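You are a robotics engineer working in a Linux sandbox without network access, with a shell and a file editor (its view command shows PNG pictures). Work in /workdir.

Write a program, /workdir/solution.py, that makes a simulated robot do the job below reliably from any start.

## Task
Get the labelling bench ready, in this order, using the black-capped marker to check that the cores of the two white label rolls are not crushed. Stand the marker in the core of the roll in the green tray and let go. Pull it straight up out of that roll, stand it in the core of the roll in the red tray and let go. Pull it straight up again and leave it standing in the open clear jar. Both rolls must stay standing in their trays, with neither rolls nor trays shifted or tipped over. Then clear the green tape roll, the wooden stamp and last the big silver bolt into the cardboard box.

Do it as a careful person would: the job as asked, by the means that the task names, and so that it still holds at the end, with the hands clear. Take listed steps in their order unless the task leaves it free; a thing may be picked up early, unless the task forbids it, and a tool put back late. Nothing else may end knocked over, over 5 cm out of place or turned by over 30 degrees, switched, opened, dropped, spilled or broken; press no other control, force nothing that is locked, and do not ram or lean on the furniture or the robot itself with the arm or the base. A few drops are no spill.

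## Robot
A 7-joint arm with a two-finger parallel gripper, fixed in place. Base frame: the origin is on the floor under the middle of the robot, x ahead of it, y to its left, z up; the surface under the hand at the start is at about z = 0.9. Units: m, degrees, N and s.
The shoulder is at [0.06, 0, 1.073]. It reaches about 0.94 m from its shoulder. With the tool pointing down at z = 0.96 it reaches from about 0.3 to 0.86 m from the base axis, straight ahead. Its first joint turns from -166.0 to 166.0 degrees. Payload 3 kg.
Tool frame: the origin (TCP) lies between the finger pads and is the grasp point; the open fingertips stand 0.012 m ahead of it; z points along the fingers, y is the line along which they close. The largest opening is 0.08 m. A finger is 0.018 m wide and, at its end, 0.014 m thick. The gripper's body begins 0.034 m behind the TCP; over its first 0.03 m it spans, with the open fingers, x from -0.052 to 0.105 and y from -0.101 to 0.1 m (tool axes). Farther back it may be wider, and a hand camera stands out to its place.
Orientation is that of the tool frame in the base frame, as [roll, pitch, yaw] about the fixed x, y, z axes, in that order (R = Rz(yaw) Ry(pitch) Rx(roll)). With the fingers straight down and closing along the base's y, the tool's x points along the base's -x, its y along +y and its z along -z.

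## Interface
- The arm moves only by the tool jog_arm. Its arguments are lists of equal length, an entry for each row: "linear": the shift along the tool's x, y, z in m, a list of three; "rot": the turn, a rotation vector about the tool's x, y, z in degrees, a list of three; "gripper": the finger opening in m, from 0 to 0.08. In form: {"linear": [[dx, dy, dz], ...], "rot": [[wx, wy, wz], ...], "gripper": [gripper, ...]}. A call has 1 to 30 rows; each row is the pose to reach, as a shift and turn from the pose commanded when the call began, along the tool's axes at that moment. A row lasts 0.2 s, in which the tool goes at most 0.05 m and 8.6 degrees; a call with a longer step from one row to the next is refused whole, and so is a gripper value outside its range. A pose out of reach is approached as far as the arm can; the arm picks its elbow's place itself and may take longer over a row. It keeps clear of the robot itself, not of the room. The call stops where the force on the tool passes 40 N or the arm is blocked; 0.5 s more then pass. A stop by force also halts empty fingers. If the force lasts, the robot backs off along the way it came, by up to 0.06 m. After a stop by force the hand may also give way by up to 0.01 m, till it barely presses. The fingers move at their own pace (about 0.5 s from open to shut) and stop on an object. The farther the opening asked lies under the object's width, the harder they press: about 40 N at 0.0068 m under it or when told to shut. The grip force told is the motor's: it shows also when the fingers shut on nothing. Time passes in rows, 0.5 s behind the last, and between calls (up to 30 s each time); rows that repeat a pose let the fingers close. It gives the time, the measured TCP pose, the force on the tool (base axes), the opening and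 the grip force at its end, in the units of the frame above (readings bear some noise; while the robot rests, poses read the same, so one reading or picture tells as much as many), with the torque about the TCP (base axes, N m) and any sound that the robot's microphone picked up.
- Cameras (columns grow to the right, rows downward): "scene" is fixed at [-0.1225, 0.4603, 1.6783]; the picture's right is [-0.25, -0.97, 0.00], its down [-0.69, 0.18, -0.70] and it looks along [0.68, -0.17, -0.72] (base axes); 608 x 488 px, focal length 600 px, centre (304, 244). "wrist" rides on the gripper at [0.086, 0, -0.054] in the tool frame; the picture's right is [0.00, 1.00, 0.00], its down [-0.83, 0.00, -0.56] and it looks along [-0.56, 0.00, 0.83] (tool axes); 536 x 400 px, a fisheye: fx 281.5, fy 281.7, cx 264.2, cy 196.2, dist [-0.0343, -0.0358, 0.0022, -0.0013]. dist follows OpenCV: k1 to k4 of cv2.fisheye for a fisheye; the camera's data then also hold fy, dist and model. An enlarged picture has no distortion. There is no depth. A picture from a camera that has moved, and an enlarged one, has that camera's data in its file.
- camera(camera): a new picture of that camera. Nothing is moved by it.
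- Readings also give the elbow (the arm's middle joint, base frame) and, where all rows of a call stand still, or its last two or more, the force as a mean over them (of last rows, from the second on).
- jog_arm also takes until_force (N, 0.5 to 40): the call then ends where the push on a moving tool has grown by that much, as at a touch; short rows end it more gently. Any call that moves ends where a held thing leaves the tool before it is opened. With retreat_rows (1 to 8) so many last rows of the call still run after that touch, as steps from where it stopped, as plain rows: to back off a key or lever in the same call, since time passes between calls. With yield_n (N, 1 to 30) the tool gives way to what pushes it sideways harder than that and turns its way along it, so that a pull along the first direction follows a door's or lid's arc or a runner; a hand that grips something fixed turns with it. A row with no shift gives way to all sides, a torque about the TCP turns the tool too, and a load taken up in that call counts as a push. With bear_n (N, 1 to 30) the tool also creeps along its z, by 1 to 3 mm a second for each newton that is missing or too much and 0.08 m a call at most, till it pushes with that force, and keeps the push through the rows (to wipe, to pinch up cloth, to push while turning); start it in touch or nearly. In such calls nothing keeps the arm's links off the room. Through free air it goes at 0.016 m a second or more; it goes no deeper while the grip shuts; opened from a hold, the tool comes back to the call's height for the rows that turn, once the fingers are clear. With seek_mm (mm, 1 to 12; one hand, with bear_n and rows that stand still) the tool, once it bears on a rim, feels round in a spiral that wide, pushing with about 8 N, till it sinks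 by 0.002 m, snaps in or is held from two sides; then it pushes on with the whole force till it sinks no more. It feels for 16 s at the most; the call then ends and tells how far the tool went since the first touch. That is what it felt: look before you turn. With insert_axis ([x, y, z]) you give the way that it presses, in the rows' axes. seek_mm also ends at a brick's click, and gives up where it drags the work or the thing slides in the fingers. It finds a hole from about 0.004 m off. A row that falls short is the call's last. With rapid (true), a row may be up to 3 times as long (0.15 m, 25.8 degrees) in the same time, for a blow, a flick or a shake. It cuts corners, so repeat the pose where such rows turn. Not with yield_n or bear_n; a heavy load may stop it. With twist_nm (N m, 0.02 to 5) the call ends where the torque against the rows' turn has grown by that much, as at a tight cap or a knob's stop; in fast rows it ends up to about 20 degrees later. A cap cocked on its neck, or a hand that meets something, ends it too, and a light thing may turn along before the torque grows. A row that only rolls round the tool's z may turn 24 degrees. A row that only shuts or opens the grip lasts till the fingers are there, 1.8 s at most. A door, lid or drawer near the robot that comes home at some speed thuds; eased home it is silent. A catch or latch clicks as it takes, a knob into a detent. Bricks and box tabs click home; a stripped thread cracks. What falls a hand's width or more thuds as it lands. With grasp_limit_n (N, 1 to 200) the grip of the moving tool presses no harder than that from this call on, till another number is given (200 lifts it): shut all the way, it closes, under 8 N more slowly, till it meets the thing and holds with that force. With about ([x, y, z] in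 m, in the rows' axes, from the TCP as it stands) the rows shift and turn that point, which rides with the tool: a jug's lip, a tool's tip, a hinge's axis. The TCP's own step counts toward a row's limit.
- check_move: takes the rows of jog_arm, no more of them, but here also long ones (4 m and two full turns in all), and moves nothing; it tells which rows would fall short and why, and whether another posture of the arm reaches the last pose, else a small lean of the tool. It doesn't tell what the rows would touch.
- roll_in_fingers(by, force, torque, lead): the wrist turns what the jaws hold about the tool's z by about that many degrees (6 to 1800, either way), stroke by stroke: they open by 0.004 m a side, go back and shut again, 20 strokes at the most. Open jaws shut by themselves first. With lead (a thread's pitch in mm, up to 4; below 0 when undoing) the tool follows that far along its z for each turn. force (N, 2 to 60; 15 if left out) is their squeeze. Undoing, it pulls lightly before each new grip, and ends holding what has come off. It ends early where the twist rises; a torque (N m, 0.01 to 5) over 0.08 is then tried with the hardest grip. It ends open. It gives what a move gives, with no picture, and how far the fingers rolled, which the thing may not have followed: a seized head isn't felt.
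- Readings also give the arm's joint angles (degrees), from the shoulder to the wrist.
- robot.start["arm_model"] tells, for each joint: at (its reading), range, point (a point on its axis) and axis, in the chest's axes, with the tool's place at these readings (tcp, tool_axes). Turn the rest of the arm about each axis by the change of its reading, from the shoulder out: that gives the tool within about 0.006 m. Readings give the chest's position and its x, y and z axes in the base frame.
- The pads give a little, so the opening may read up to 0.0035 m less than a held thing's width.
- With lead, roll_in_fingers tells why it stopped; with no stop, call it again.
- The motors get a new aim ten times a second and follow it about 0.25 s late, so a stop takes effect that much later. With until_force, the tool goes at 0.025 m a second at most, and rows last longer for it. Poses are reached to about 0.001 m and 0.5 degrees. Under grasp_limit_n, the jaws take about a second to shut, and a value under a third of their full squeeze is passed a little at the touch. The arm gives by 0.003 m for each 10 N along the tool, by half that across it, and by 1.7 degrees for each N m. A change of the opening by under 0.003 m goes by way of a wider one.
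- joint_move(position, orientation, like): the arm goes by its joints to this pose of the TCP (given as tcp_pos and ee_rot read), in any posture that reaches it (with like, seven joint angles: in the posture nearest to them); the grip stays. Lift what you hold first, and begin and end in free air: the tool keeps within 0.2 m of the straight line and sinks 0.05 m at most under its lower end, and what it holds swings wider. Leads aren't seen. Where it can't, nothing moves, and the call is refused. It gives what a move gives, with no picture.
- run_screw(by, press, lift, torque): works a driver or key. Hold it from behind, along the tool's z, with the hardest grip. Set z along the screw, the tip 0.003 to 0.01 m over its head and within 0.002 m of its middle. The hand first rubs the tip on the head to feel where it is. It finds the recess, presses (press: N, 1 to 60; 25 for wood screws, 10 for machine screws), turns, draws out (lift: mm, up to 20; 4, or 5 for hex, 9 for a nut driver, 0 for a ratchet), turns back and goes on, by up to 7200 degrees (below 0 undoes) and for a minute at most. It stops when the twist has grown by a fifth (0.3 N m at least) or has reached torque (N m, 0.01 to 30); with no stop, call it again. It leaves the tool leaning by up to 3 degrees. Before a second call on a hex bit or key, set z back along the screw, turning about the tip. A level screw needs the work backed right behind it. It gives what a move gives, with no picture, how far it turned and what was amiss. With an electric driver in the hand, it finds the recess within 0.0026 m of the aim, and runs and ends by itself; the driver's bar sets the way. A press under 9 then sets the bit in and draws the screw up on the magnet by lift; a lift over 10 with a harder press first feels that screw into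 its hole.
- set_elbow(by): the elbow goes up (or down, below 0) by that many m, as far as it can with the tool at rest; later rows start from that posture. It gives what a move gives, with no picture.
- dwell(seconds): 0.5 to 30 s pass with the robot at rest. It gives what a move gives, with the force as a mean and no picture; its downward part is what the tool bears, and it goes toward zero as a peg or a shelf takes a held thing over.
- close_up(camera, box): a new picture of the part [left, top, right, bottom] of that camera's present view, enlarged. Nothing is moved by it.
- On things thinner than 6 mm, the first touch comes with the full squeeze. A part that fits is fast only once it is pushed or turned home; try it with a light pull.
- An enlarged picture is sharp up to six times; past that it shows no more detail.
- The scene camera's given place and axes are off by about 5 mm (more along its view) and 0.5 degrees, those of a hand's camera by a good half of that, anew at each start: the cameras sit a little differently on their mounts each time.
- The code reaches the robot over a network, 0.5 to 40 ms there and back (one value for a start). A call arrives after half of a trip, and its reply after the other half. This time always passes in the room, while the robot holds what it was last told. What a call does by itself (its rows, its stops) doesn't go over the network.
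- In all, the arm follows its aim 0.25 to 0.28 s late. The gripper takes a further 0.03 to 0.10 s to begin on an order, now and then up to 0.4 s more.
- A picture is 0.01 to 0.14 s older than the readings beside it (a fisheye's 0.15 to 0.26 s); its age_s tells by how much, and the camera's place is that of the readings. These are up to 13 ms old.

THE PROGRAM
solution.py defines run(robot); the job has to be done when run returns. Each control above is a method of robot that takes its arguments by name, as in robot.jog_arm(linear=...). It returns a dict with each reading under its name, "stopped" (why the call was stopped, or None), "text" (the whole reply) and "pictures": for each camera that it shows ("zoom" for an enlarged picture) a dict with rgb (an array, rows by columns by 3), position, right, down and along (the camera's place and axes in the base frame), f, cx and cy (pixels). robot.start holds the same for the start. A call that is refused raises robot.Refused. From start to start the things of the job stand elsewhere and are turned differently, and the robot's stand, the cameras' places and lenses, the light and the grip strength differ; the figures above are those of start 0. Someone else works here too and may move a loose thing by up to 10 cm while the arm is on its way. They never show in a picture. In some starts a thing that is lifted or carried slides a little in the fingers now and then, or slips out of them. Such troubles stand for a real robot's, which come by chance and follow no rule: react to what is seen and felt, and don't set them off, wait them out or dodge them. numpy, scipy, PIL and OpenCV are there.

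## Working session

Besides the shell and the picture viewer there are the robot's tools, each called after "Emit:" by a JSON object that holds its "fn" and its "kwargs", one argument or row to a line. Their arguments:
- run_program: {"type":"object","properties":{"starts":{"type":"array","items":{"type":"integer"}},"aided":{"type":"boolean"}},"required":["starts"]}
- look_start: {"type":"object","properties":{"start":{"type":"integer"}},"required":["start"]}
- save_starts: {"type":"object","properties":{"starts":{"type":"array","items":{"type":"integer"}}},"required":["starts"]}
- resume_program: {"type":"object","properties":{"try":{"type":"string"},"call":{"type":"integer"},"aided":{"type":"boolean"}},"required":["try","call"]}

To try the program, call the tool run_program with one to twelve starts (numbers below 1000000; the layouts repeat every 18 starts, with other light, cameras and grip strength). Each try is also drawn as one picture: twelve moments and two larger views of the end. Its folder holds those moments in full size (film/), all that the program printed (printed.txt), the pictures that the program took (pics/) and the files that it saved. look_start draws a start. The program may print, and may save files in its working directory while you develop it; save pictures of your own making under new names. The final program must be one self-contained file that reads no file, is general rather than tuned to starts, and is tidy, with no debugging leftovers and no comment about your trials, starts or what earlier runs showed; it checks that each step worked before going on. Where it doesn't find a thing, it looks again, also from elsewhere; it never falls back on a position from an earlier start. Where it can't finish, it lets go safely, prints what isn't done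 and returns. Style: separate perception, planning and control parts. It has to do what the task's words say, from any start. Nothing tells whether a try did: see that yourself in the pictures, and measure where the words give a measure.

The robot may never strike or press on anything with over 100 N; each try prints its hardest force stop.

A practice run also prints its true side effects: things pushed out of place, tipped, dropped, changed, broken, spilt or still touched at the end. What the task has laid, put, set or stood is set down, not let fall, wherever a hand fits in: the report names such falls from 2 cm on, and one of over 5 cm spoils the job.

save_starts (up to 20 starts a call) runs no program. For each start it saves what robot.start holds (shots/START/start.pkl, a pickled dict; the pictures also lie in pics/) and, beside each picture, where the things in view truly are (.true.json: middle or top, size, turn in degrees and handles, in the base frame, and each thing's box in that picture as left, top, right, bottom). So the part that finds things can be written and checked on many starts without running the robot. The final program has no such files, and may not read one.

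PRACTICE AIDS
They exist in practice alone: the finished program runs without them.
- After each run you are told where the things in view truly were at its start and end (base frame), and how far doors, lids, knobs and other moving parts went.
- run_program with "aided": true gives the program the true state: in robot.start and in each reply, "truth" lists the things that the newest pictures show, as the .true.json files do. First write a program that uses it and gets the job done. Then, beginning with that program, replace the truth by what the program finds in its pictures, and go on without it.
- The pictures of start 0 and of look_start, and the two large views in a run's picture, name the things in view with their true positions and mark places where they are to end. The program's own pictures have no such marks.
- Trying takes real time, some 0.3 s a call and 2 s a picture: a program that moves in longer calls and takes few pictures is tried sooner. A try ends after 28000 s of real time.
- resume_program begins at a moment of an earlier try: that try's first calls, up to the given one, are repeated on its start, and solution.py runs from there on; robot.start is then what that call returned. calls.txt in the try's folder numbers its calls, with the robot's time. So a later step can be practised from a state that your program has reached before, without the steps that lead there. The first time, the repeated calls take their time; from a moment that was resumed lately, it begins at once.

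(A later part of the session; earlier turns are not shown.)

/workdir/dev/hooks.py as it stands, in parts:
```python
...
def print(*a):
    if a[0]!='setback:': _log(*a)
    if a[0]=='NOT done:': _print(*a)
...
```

View /tmp/a.png

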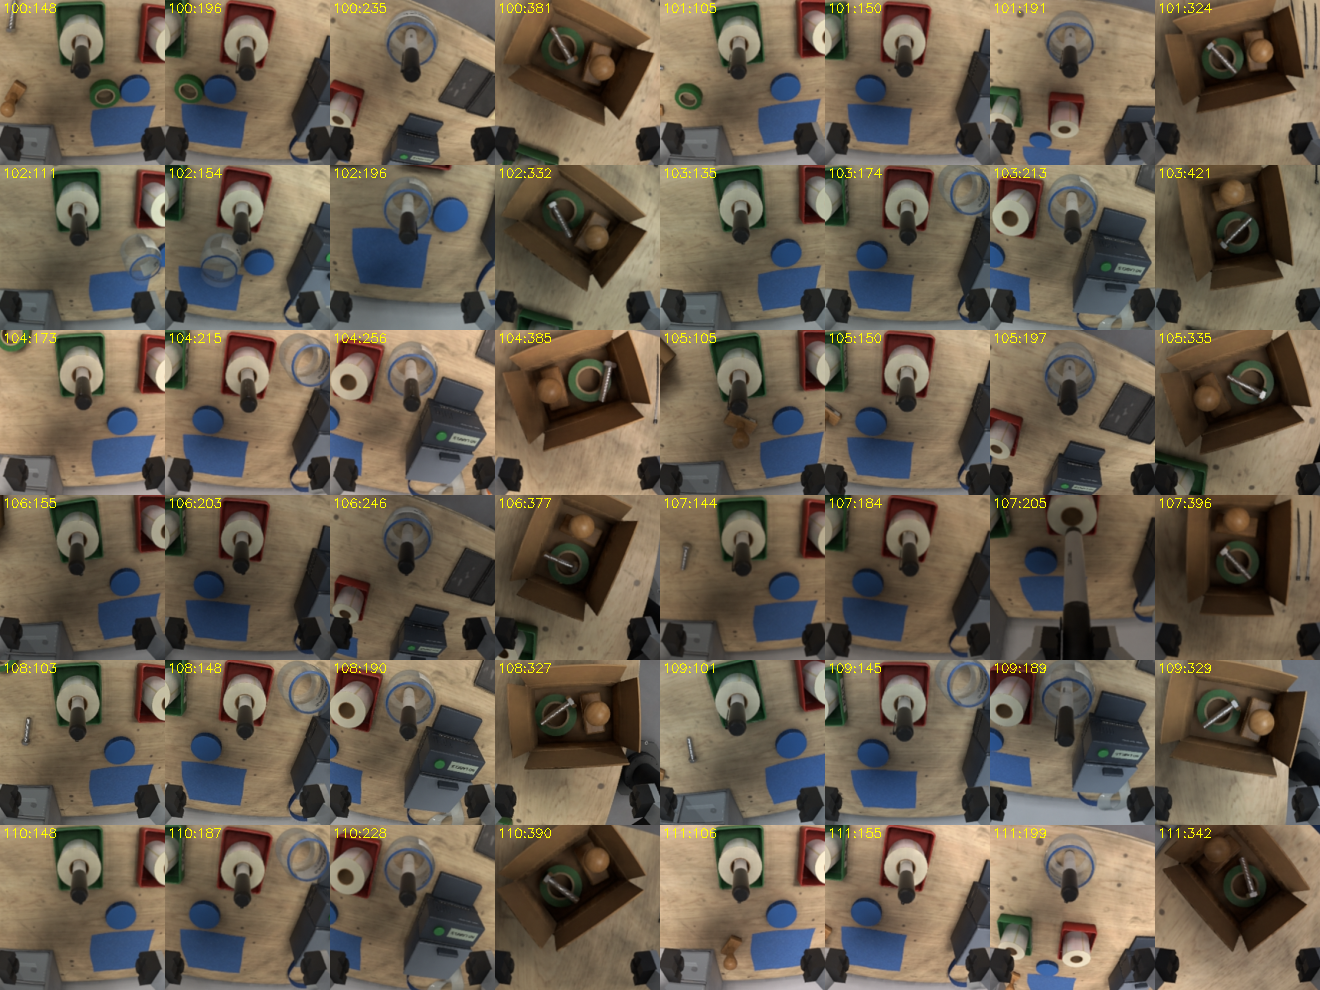

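Emit:
{"fn": "run_program", "kwargs": {
  "starts": [112,113,114,115,116,117],
  "aided": false
}}

```text
start 112: the program ran to its end; ended at 802 s after 465 calls; force stops 0; side effects: none; picture: runs/023_start112/film.png
truly, at the start (base frame, m): marker pen middle [0.31, 0.489, 0.909], turned 112.0 degrees; pass tray middle [0.233, 0.615, 0.914], turned -135.0 degrees; table stand middle [-0.922, -1.467, 0.37], turned -135.0 degrees; reject tray middle [0.134, 0.714, 0.914], turned -135.0 degrees; sample jar middle [0.048, 0.751, 0.941], turned -135.0 degrees; insulating tape middle [0.406, 0.402, 0.909], turned 6.0 degrees; cardboard box middle [0.513, 0.299, 0.944], turned 128.0 degrees; rubber stamp middle [0.484, 0.608, 0.939], turned 58.0 degrees; bolt middle [0.192, 0.391, 0.909], turned -36.0 degrees; label roll middle [0.233, 0.615, 0.933], turned -135.0 degrees; label roll middle [0.134, 0.714, 0.933], turned -135.0 degrees
truly, at the end (base frame, m): marker pen middle [0.048, 0.752, 0.971], turned -124.0 degrees; pass tray middle [0.233, 0.615, 0.914], turned -135.0 degrees; table stand middle [-0.922, -1.467, 0.37], turned -135.0 degrees; reject tray middle [0.134, 0.714, 0.914], turned -135.0 degrees; sample jar middle [0.048, 0.751, 0.941], turned -135.0 degrees; insulating tape middle [0.527, 0.281, 0.913], turned 49.0 degrees; cardboard box middle [0.512, 0.3, 0.944], turned 128.0 degrees; rubber stamp middle [0.52, 0.317, 0.931], turned 56.0 degrees; bolt middle [0.533, 0.279, 0.932], turned 21.0 degrees; label roll middle [0.233, 0.615, 0.933], turned -135.0 degrees; label roll middle [0.134, 0.714, 0.933], turned -135.0 degrees; cable tie middle [0.452, 0.236, 0.902], turned -39.0 degrees; cable tie middle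 [0.438, 0.221, 0.902], turned -42.0 degrees; cable tie middle [0.423, 0.206, 0.902], turned -45.0 degrees; top right fixings cabinet drawer middle [0.742, 0.545, 1.132], slid to 0.0 (shut 0.0, open 0.125); middle right fixings cabinet drawer middle [0.742, 0.545, 1.035], slid to 0.0 (shut 0.0, open 0.125)
truly, parts that move: top left fixings cabinet drawer slides from 0 (shut) to 125 (open) mm: 0 at the start, 0 to 0 on the way, 0 at the end; top middle fixings cabinet drawer slides from 0 (shut) to 125 (open) mm: 0 at the start, 0 to 0 on the way, 0 at the end; top right fixings cabinet drawer slides from 0 (shut) to 125 (open) mm: 0 at the start, 0 to 0 on the way, 0 at the end; middle right fixings cabinet drawer slides from 0 (shut) to 125 (open) mm: 0 at the start, 0 to 0 on the way, 0 at the end; middle middle fixings cabinet drawer slides from 0 (shut) to 125 (open) mm: 0 at the start, 0 to 0 on the way, 0 at the end; middle left fixings cabinet drawer slides from 0 (shut) to 125 (open) mm: 0 at the start, 0 to 0 on the way, 0 at the end; printer lid turns from 0 (shut) to 105 (open) degrees: -0 at the start, -0 to -0 on the way, -0 at the end; print button slides from 0 (shut) to 2 (open) mm: -0 at the start, -0 to -0 on the way, -0 at the end
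done: find the things on the bench
done: stand the marker in the green roll
done: stand the marker in the red roll
setback: a move fell short (stopped in row 6: the held thing left the tool; the commanded pose is now the measured one)
done: stand the marker in the jar
done: put the tape in the box
setback: a move fell short (stopped in row 5: the held thing left the tool; the commanded pose is now the measured one)
setback: a move fell short (stopped in row 26: the held thing left the tool; the commanded pose is now the measured one)
done: put the stamp in the box
done: put the bolt in the box

start 113: the program ran to its end; ended at 513 s after 281 calls; force stops 0; side effects: none; picture: runs/023_start113/film.png
truly, at the start (base frame, m): marker pen middle [0.454, -0.11, 0.909], turned 12.0 degrees; pass tray middle [0.65, -0.08, 0.914], turned 180.0 degrees; table stand middle [-1.64, -0.734, 0.37], turned 180.0 degrees; reject tray middle [0.65, 0.06, 0.914], turned 180.0 degrees; sample jar middle [0.454, 0.106, 0.941], turned 1.0 degrees; insulating tape middle [0.691, -0.203, 0.909], turned 75.0 degrees; cardboard box middle [0.532, -0.331, 0.944], turned -20.0 degrees; rubber stamp middle [0.667, -0.492, 0.939], turned 118.0 degrees; bolt middle [0.519, -0.041, 0.909], turned 96.0 degrees; label roll middle [0.65, -0.08, 0.933], turned 180.0 degrees; label roll middle [0.65, 0.06, 0.933], turned 180.0 degrees
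truly, at the end (base frame, m): marker pen middle [0.453, 0.104, 0.971], turned 15.0 degrees; pass tray middle [0.65, -0.08, 0.914], turned 180.0 degrees; table stand middle [-1.64, -0.734, 0.37], turned 180.0 degrees; reject tray middle [0.65, 0.06, 0.914], turned 180.0 degrees; sample jar middle [0.454, 0.106, 0.941], turned 1.0 degrees; insulating tape middle [0.551, -0.336, 0.913], turned -136.0 degrees; cardboard box middle [0.532, -0.331, 0.944], turned -20.0 degrees; rubber stamp middle [0.5, -0.32, 0.943], turned 76.0 degrees; bolt middle [0.552, -0.345, 0.931], turned -128.0 degrees; label roll middle [0.65, -0.08, 0.933], turned 180.0 degrees; label roll middle [0.649, 0.06, 0.933], turned 180.0 degrees; cable tie middle [0.537, -0.503, 0.902], turned -84.0 degrees; cable tie middle [0.516, -0.503, 0.902], turned -87.0 degrees; cable tie middle [0.495, -0.503, 0.902], turned -90.0 degrees; jar lid middle [0.779, -0.001, 0.907], turned 4.0 degrees; middle left fixings cabinet drawer middle [0.96, -0.231, 1.035], slid to 0.0 (shut 0.0, open 0.125)
truly, parts that move: print button slides from 0 (shut) to 2 (open) mm: -0 at the start, -0 to -0 on the way, -0 at the end; printer lid turns from 0 (shut) to 105 (open) degrees: -0 at the start, -0 to -0 on the way, -0 at the end; top middle fixings cabinet drawer slides from 0 (shut) to 125 (open) mm: 0 at the start, 0 to 0 on the way, 0 at the end; top left fixings cabinet drawer slides from 0 (shut) to 125 (open) mm: 0 at the start, 0 to 0 on the way, 0 at the end; top right fixings cabinet drawer slides from 0 (shut) to 125 (open) mm: 0 at the start, 0 to 0 on the way, 0 at the end; middle middle fixings cabinet drawer slides from 0 (shut) to 125 (open) mm: 0 at the start, 0 to 0 on the way, 0 at the end; middle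 left fixings cabinet drawer slides from 0 (shut) to 125 (open) mm: 0 at the start, 0 to 0 on the way, 0 at the end; bottom left fixings cabinet drawer slides from 0 (shut) to 125 (open) mm: 0 at the start, 0 to 0 on the way, 0 at the end
done: find the things on the bench
done: stand the marker in the green roll
done: stand the marker in the red roll
done: stand the marker in the jar
done: put the tape in the box
done: put the stamp in the box
done: put the bolt in the box

start 114: the program ran to its end; ended at 518 s after 280 calls; force stops 0; side effects: none; picture: runs/023_start114/film.png
truly, at the start (base frame, m): marker pen middle [0.407, 0.223, 0.909], turned -60.0 degrees; pass tray middle [0.552, 0.368, 0.914], turned -135.0 degrees; table stand middle [-0.605, -1.715, 0.37], turned -135.0 degrees; reject tray middle [0.453, 0.467, 0.914], turned -135.0 degrees; sample jar middle [0.366, 0.503, 0.941], turned -135.0 degrees; insulating tape middle [0.444, 0.305, 0.909], turned 14.0 degrees; cardboard box middle [0.853, 0.151, 0.944], turned 20.0 degrees; rubber stamp middle [0.785, 0.338, 0.939], turned 172.0 degrees; bolt middle [0.681, 0.214, 0.909], turned -112.0 degrees; label roll middle [0.552, 0.368, 0.933], turned -135.0 degrees; label roll middle [0.453, 0.467, 0.933], turned -135.0 degrees
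truly, at the end (base frame, m): marker pen middle [0.368, 0.503, 0.971], turned 50.0 degrees; pass tray middle [0.552, 0.368, 0.914], turned -135.0 degrees; table stand middle [-0.605, -1.715, 0.37], turned -135.0 degrees; reject tray middle [0.453, 0.467, 0.914], turned -135.0 degrees; sample jar middle [0.366, 0.503, 0.941], turned -135.0 degrees; insulating tape middle [0.837, 0.145, 0.913], turned -43.0 degrees; cardboard box middle [0.853, 0.151, 0.944], turned 20.0 degrees; rubber stamp middle [0.884, 0.164, 0.943], turned 112.0 degrees; bolt middle [0.83, 0.134, 0.925], turned -137.0 degrees; label roll middle [0.552, 0.368, 0.933], turned -135.0 degrees; label roll middle [0.453, 0.467, 0.933], turned -135.0 degrees; top middle fixings cabinet drawer middle [0.969, 0.389, 1.132], slid to 0.0 (shut 0.0, open 0.125); middle middle fixings cabinet drawer middle [0.969, 0.389, 1.035], slid to 0.0 (shut 0.0, open 0.125); top right fixings cabinet drawer middle [1.06, 0.297, 1.132], slid to 0.0 (shut 0.0, open 0.125); small bolt middle [0.968, 0.391, 1.012], turned -32.0 degrees; cable tie middle [0.771, -0.011, 0.902], turned -39.0 degrees
truly, parts that move: print button slides from 0 (shut) to 2 (open) mm: -0 at the start, -0 to -0 on the way, -0 at the end; printer lid turns from 0 (shut) to 105 (open) degrees: -0 at the start, -0 to -0 on the way, -0 at the end; top middle fixings cabinet drawer slides from 0 (shut) to 125 (open) mm: 0 at the start, 0 to 0 on the way, 0 at the end; top left fixings cabinet drawer slides from 0 (shut) to 125 (open) mm: 0 at the start, 0 to 0 on the way, 0 at the end; top right fixings cabinet drawer slides from 0 (shut) to 125 (open) mm: 0 at the start, 0 to 0 on the way, 0 at the end; middle middle fixings cabinet drawer slides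 from 0 (shut) to 125 (open) mm: 0 at the start, 0 to 0 on the way, 0 at the end; middle left fixings cabinet drawer slides from 0 (shut) to 125 (open) mm: 0 at the start, 0 to 0 on the way, 0 at the end; bottom left fixings cabinet drawer slides from 0 (shut) to 125 (open) mm: 0 at the start, 0 to 0 on the way, 0 at the end
done: find the things on the bench
done: stand the marker in the green roll
done: stand the marker in the red roll
done: stand the marker in the jar
done: put the tape in the box
done: put the stamp in the box
done: put the bolt in the box

start 115: the program ran to its end; ended at 672 s after 365 calls; force stops 0; side effects: none; picture: runs/023_start115/film.png
truly, at the start (base frame, m): marker pen middle [0.439, 0.363, 0.909], turned -146.0 degrees; pass tray middle [0.551, 0.439, 0.914], turned -135.0 degrees; table stand middle [-0.604, -1.644, 0.37], turned -135.0 degrees; reject tray middle [0.452, 0.537, 0.914], turned -135.0 degrees; sample jar middle [0.249, 0.477, 0.941], turned 154.0 degrees; insulating tape middle [0.816, 0.416, 0.909], turned -69.0 degrees; cardboard box middle [0.855, 0.122, 0.944], turned 29.0 degrees; rubber stamp middle [0.648, 0.147, 0.939], turned 120.0 degrees; bolt middle [0.428, 0.248, 0.909], turned 21.0 degrees; label roll middle [0.551, 0.439, 0.933], turned -135.0 degrees; label roll middle [0.452, 0.537, 0.933], turned -135.0 degrees
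truly, at the end (base frame, m): marker pen middle [0.249, 0.474, 0.971], turned 4.0 degrees; pass tray middle [0.551, 0.439, 0.914], turned -135.0 degrees; table stand middle [-0.604, -1.644, 0.37], turned -135.0 degrees; reject tray middle [0.452, 0.537, 0.914], turned -135.0 degrees; sample jar middle [0.249, 0.477, 0.941], turned 154.0 degrees; insulating tape middle [0.84, 0.114, 0.913], turned -137.0 degrees; cardboard box middle [0.855, 0.122, 0.944], turned 29.0 degrees; rubber stamp middle [0.89, 0.144, 0.943], turned -61.0 degrees; bolt middle [0.833, 0.108, 0.931], turned -91.0 degrees; label roll middle [0.551, 0.438, 0.933], turned -135.0 degrees; label roll middle [0.452, 0.538, 0.933], turned -135.0 degrees; cable tie middle [0.771, 0.06, 0.902], turned -39.0 degrees; cable tie middle [0.756, 0.045, 0.902], turned -42.0 degrees; cable tie middle [0.741, 0.03, 0.902], turned -45.0 degrees; top right fixings cabinet drawer middle [1.06, 0.368, 1.132], slid to 0.0 (shut 0.0, open 0.125); middle right fixings cabinet drawer middle [1.06, 0.368, 1.035], slid to 0.0 (shut 0.0, open 0.125)
truly, parts that move: print button slides from 0 (shut) to 2 (open) mm: -0 at the start, -0 to -0 on the way, -0 at the end; top middle fixings cabinet drawer slides from 0 (shut) to 125 (open) mm: 0 at the start, 0 to 0 on the way, 0 at the end; top left fixings cabinet drawer slides from 0 (shut) to 125 (open) mm: 0 at the start, 0 to 0 on the way, 0 at the end; printer lid turns from 0 (shut) to 105 (open) degrees: -0 at the start, -0 to -0 on the way, -0 at the end; right workbench drawer slides from 0 (shut) to 415 (open) mm: 0 at the start, 0 to 0 on the way, 0 at the end; middle left fixings cabinet drawer slides from 0 (shut) to 125 (open) mm: 0 at the start, 0 to 0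 on the way, 0 at the end; middle middle fixings cabinet drawer slides from 0 (shut) to 125 (open) mm: 0 at the start, 0 to 0 on the way, 0 at the end; middle right fixings cabinet drawer slides from 0 (shut) to 125 (open) mm: 0 at the start, 0 to 0 on the way, 0 at the end
done: find the things on the bench
setback: the marker is no longer under the fingers
done: stand the marker in the green roll
done: stand the marker in the red roll
done: stand the marker in the jar
done: put the tape in the box
done: put the stamp in the box
done: put the bolt in the box

start 116: the program ran to its end; ended at 635 s after 359 calls; force stops 0; side effects: none; picture: runs/023_start116/film.png
truly, at the start (base frame, m): marker pen middle [0.456, 0.265, 0.909], turned 9.0 degrees; pass tray middle [0.481, 0.438, 0.914], turned -135.0 degrees; table stand middle [-0.675, -1.644, 0.37], turned -135.0 degrees; reject tray middle [0.382, 0.537, 0.914], turned -135.0 degrees; sample jar middle [0.291, 0.37, 0.941], turned 19.0 degrees; insulating tape middle [0.747, 0.402, 0.909], turned 42.0 degrees; cardboard box middle [0.641, 0.235, 0.944], turned -138.0 degrees; rubber stamp middle [0.721, 0.12, 0.939], turned -94.0 degrees; bolt middle [0.484, 0.141, 0.909], turned -26.0 degrees; label roll middle [0.481, 0.438, 0.933], turned -135.0 degrees; label roll middle [0.382, 0.537, 0.933], turned -135.0 degrees
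truly, at the end (base frame, m): marker pen middle [0.294, 0.372, 0.971], turned 132.0 degrees; pass tray middle [0.481, 0.438, 0.914], turned -135.0 degrees; table stand middle [-0.675, -1.644, 0.37], turned -135.0 degrees; reject tray middle [0.382, 0.537, 0.914], turned -135.0 degrees; sample jar middle [0.291, 0.37, 0.941], turned 18.0 degrees; insulating tape middle [0.656, 0.249, 0.913], turned 120.0 degrees; cardboard box middle [0.641, 0.235, 0.944], turned -138.0 degrees; rubber stamp middle [0.616, 0.211, 0.943], turned -40.0 degrees; bolt middle [0.648, 0.251, 0.932], turned -1.0 degrees; label roll middle [0.481, 0.438, 0.933], turned -135.0 degrees; label roll middle [0.382, 0.537, 0.933], turned -135.0 degrees; cable tie middle [0.7, 0.06, 0.902], turned -39.0 degrees; cable tie middle [0.685, 0.045, 0.902], turned -42.0 degrees; cable tie middle [0.67, 0.03, 0.902], turned -45.0 degrees; top left fixings cabinet drawer middle [0.807, 0.551, 1.132], slid to 0.0 (shut 0.0, open 0.125); middle left fixings cabinet drawer middle [0.807, 0.551, 1.035], slid to 0.0 (shut 0.0, open 0.125)
truly, parts that move: print button slides from 0 (shut) to 2 (open) mm: -0 at the start, -0 to -0 on the way, -0 at the end; printer lid turns from 0 (shut) to 105 (open) degrees: -0 at the start, -0 to -0 on the way, -0 at the end; top middle fixings cabinet drawer slides from 0 (shut) to 125 (open) mm: 0 at the start, 0 to 0 on the way, 0 at the end; top left fixings cabinet drawer slides from 0 (shut) to 125 (open) mm: 0 at the start, 0 to 0 on the way, 0 at the end; top right fixings cabinet drawer slides from 0 (shut) to 125 (open) mm: 0 at the start, 0 to 0 on the way, 0 at the end; middle middle fixings cabinet drawer slides from 0 (shut) to 125 (open) mm: 0 at the start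, 0 to 0 on the way, 0 at the end; middle left fixings cabinet drawer slides from 0 (shut) to 125 (open) mm: 0 at the start, 0 to 0 on the way, 0 at the end; bottom left fixings cabinet drawer slides from 0 (shut) to 125 (open) mm: 0 at the start, 0 to 0 on the way, 0 at the end
done: find the things on the bench
done: stand the marker in the green roll
done: stand the marker in the red roll
done: stand the marker in the jar
done: put the tape in the box
done: put the stamp in the box
setback: the bolt has slipped out of the fingers
done: put the bolt in the box

start 117: the program ran to its end; ended at 572 s after 322 calls; force stops 0; side effects: none; picture: runs/023_start117/film.png
truly, at the start (base frame, m): marker pen middle [0.516, 0.222, 0.909], turned -90.0 degrees; pass tray middle [0.516, 0.403, 0.914], turned -135.0 degrees; table stand middle [-0.64, -1.68, 0.37], turned -135.0 degrees; reject tray middle [0.417, 0.502, 0.914], turned -135.0 degrees; sample jar middle [0.352, 0.356, 0.941], turned -152.0 degrees; insulating tape middle [0.677, 0.407, 0.909], turned -163.0 degrees; cardboard box middle [0.861, 0.15, 0.944], turned -97.0 degrees; rubber stamp middle [0.692, 0.224, 0.939], turned -121.0 degrees; bolt middle [0.441, 0.156, 0.909], turned -58.0 degrees; label roll middle [0.516, 0.403, 0.933], turned -135.0 degrees; label roll middle [0.417, 0.502, 0.933], turned -135.0 degrees; cable tie middle [0.706, -0.006, 0.902], turned -45.0 degrees; cable tie middle [0.721, 0.009, 0.902], turned -42.0 degrees
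truly, at the end (base frame, m): marker pen middle [0.352, 0.355, 0.971], turned 5.0 degrees; pass tray middle [0.516, 0.403, 0.914], turned -135.0 degrees; table stand middle [-0.64, -1.68, 0.37], turned -135.0 degrees; reject tray middle [0.417, 0.502, 0.914], turned -135.0 degrees; sample jar middle [0.352, 0.356, 0.941], turned -152.0 degrees; insulating tape middle [0.861, 0.125, 0.913], turned 161.0 degrees; cardboard box middle [0.861, 0.151, 0.944], turned -97.0 degrees; rubber stamp middle [0.866, 0.186, 0.943], turned 173.0 degrees; bolt middle [0.858, 0.135, 0.932], turned -151.0 degrees; label roll middle [0.516, 0.403, 0.933], turned -135.0 degrees; label roll middle [0.417, 0.502, 0.933], turned -135.0 degrees; top right fixings cabinet drawer middle [1.025, 0.333, 1.132], slid to 0.0 (shut 0.0, open 0.125); middle right fixings cabinet drawer middle [1.025, 0.333, 1.035], slid to 0.0 (shut 0.0, open 0.125); top middle fixings cabinet drawer middle [0.933, 0.424, 1.132], slid to 0.0 (shut 0.0, open 0.125); small nut middle [1.026, 0.334, 1.011], turned -135.0 degrees; cable tie middle [0.735, 0.024, 0.902], turned -39.0 degrees
truly, parts that move: print button slides from 0 (shut) to 2 (open) mm: -0 at the start, -0 to -0 on the way, -0 at the end; printer lid turns from 0 (shut) to 105 (open) degrees: -0 at the start, -0 to -0 on the way, -0 at the end; top middle fixings cabinet drawer slides from 0 (shut) to 125 (open) mm: 0 at the start, 0 to 0 on the way, 0 at the end; top left fixings cabinet drawer slides from 0 (shut) to 125 (open) mm: 0 at the start, 0 to 0 on the way, 0 at the end; top right fixings cabinet drawer slides from 0 (shut) to 125 (open) mm: 0 at the start, 0 to 0 on the way, 0 at the end; middle middle fixings cabinet drawer slides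 from 0 (shut) to 125 (open) mm: 0 at the start, 0 to 0 on the way, 0 at the end; middle left fixings cabinet drawer slides from 0 (shut) to 125 (open) mm: 0 at the start, 0 to 0 on the way, 0 at the end; bottom left fixings cabinet drawer slides from 0 (shut) to 125 (open) mm: 0 at the start, 0 to 0 on the way, 0 at the end
done: find the things on the bench
setback: the marker is no longer under the fingers
done: stand the marker in the green roll
done: stand the marker in the red roll
done: stand the marker in the jar
done: put the tape in the box
done: put the stamp in the box
done: put the bolt in the box
```

```bash
cd /workdir/dev; python check.py 023; cp /tmp/a.png /tmp/b.png; cmp ../solution.py ../runs/023_start112/solution.py && echo same; grep -n "open(\|pickle\|truth\|start [0-9]\|trial" ../solution.py
```

```text
same
```

View /tmp/b.png

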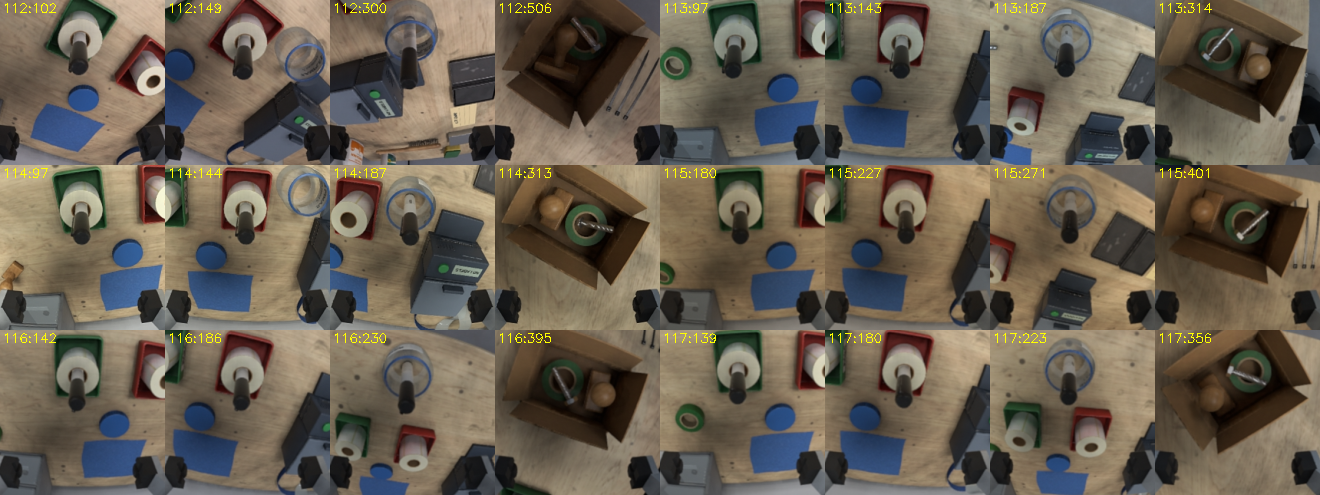

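View /workdir/runs/023_start112/film.png

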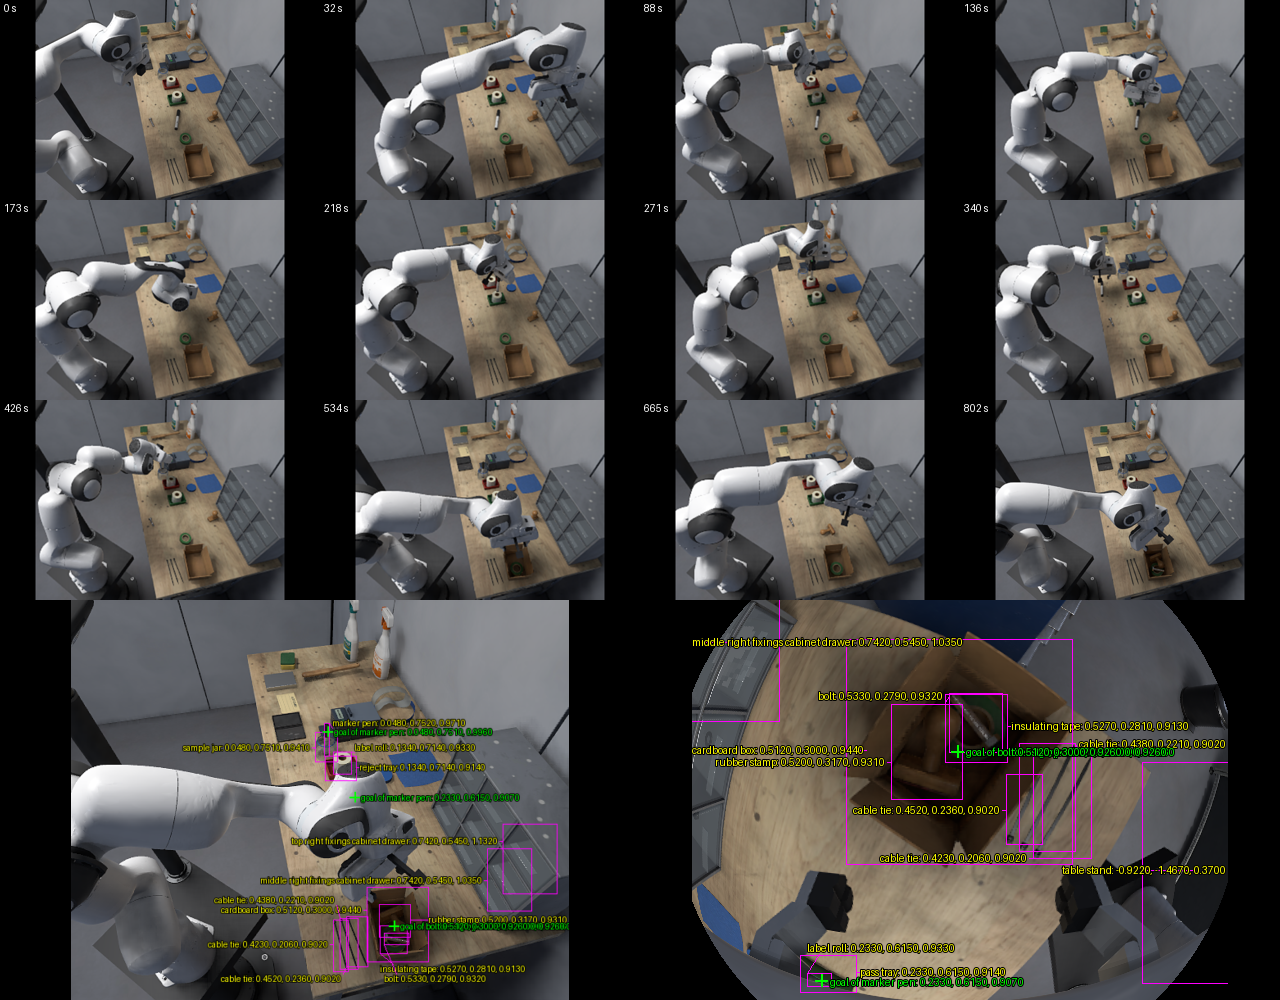

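```bash
cd /workdir/runs/022_start102; python - <<'EOF'
import glob,json,numpy as np,cv2
from PIL import Image
fs=[f for f in sorted(glob.glob('pics/*_wrist.png')) if 196<int(f[5:8])<262]
ims=[]
for f in fs[:12]:
    c=json.load(open(f[:-3]+'json')); im=cv2.resize(np.array(Image.open(f).convert('RGB')),(268,200),interpolation=cv2.INTER_AREA)
    cv2.putText(im,f"{f[5:8]} z{c['position'][2]:.2f}",(2,12),0,0.45,(255,255,0),1); ims.append(im); print(f,np.round(c['position'],3))
while len(ims)%4: ims.append(ims[0]*0)
Image.fromarray(np.vstack([np.hstack(ims[i:i+4]) for i in range(0,len(ims),4)])).save('/tmp/a.png')
EOF
```

```text
pics/202_wrist.png [0.717 0.149 1.167]
pics/208_wrist.png [0.448 0.089 1.092]
pics/213_wrist.png [0.453 0.066 1.063]
pics/219_wrist.png [0.452 0.064 1.008]
pics/230_wrist.png [0.595 0.279 1.084]
pics/245_wrist.png [0.641 0.204 1.166]
pics/250_wrist.png [0.719 0.176 1.1  ]
pics/255_wrist.png [0.748 0.185 1.088]
```

View /tmp/a.png

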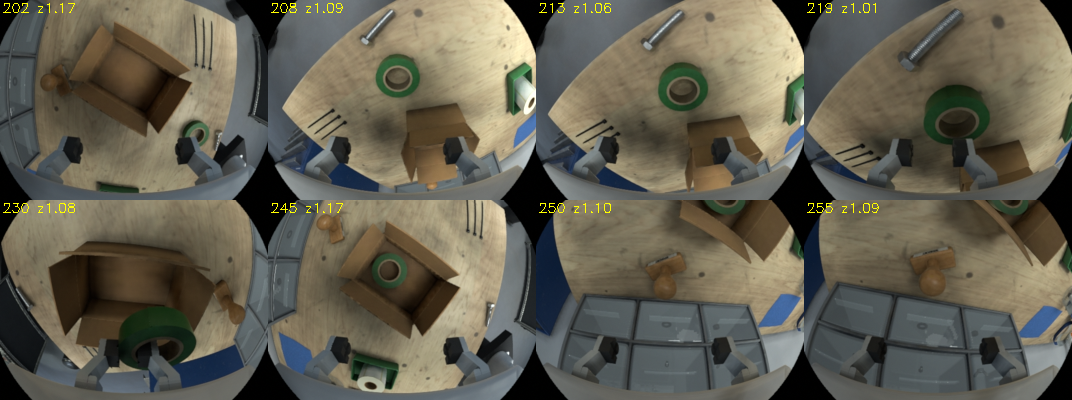

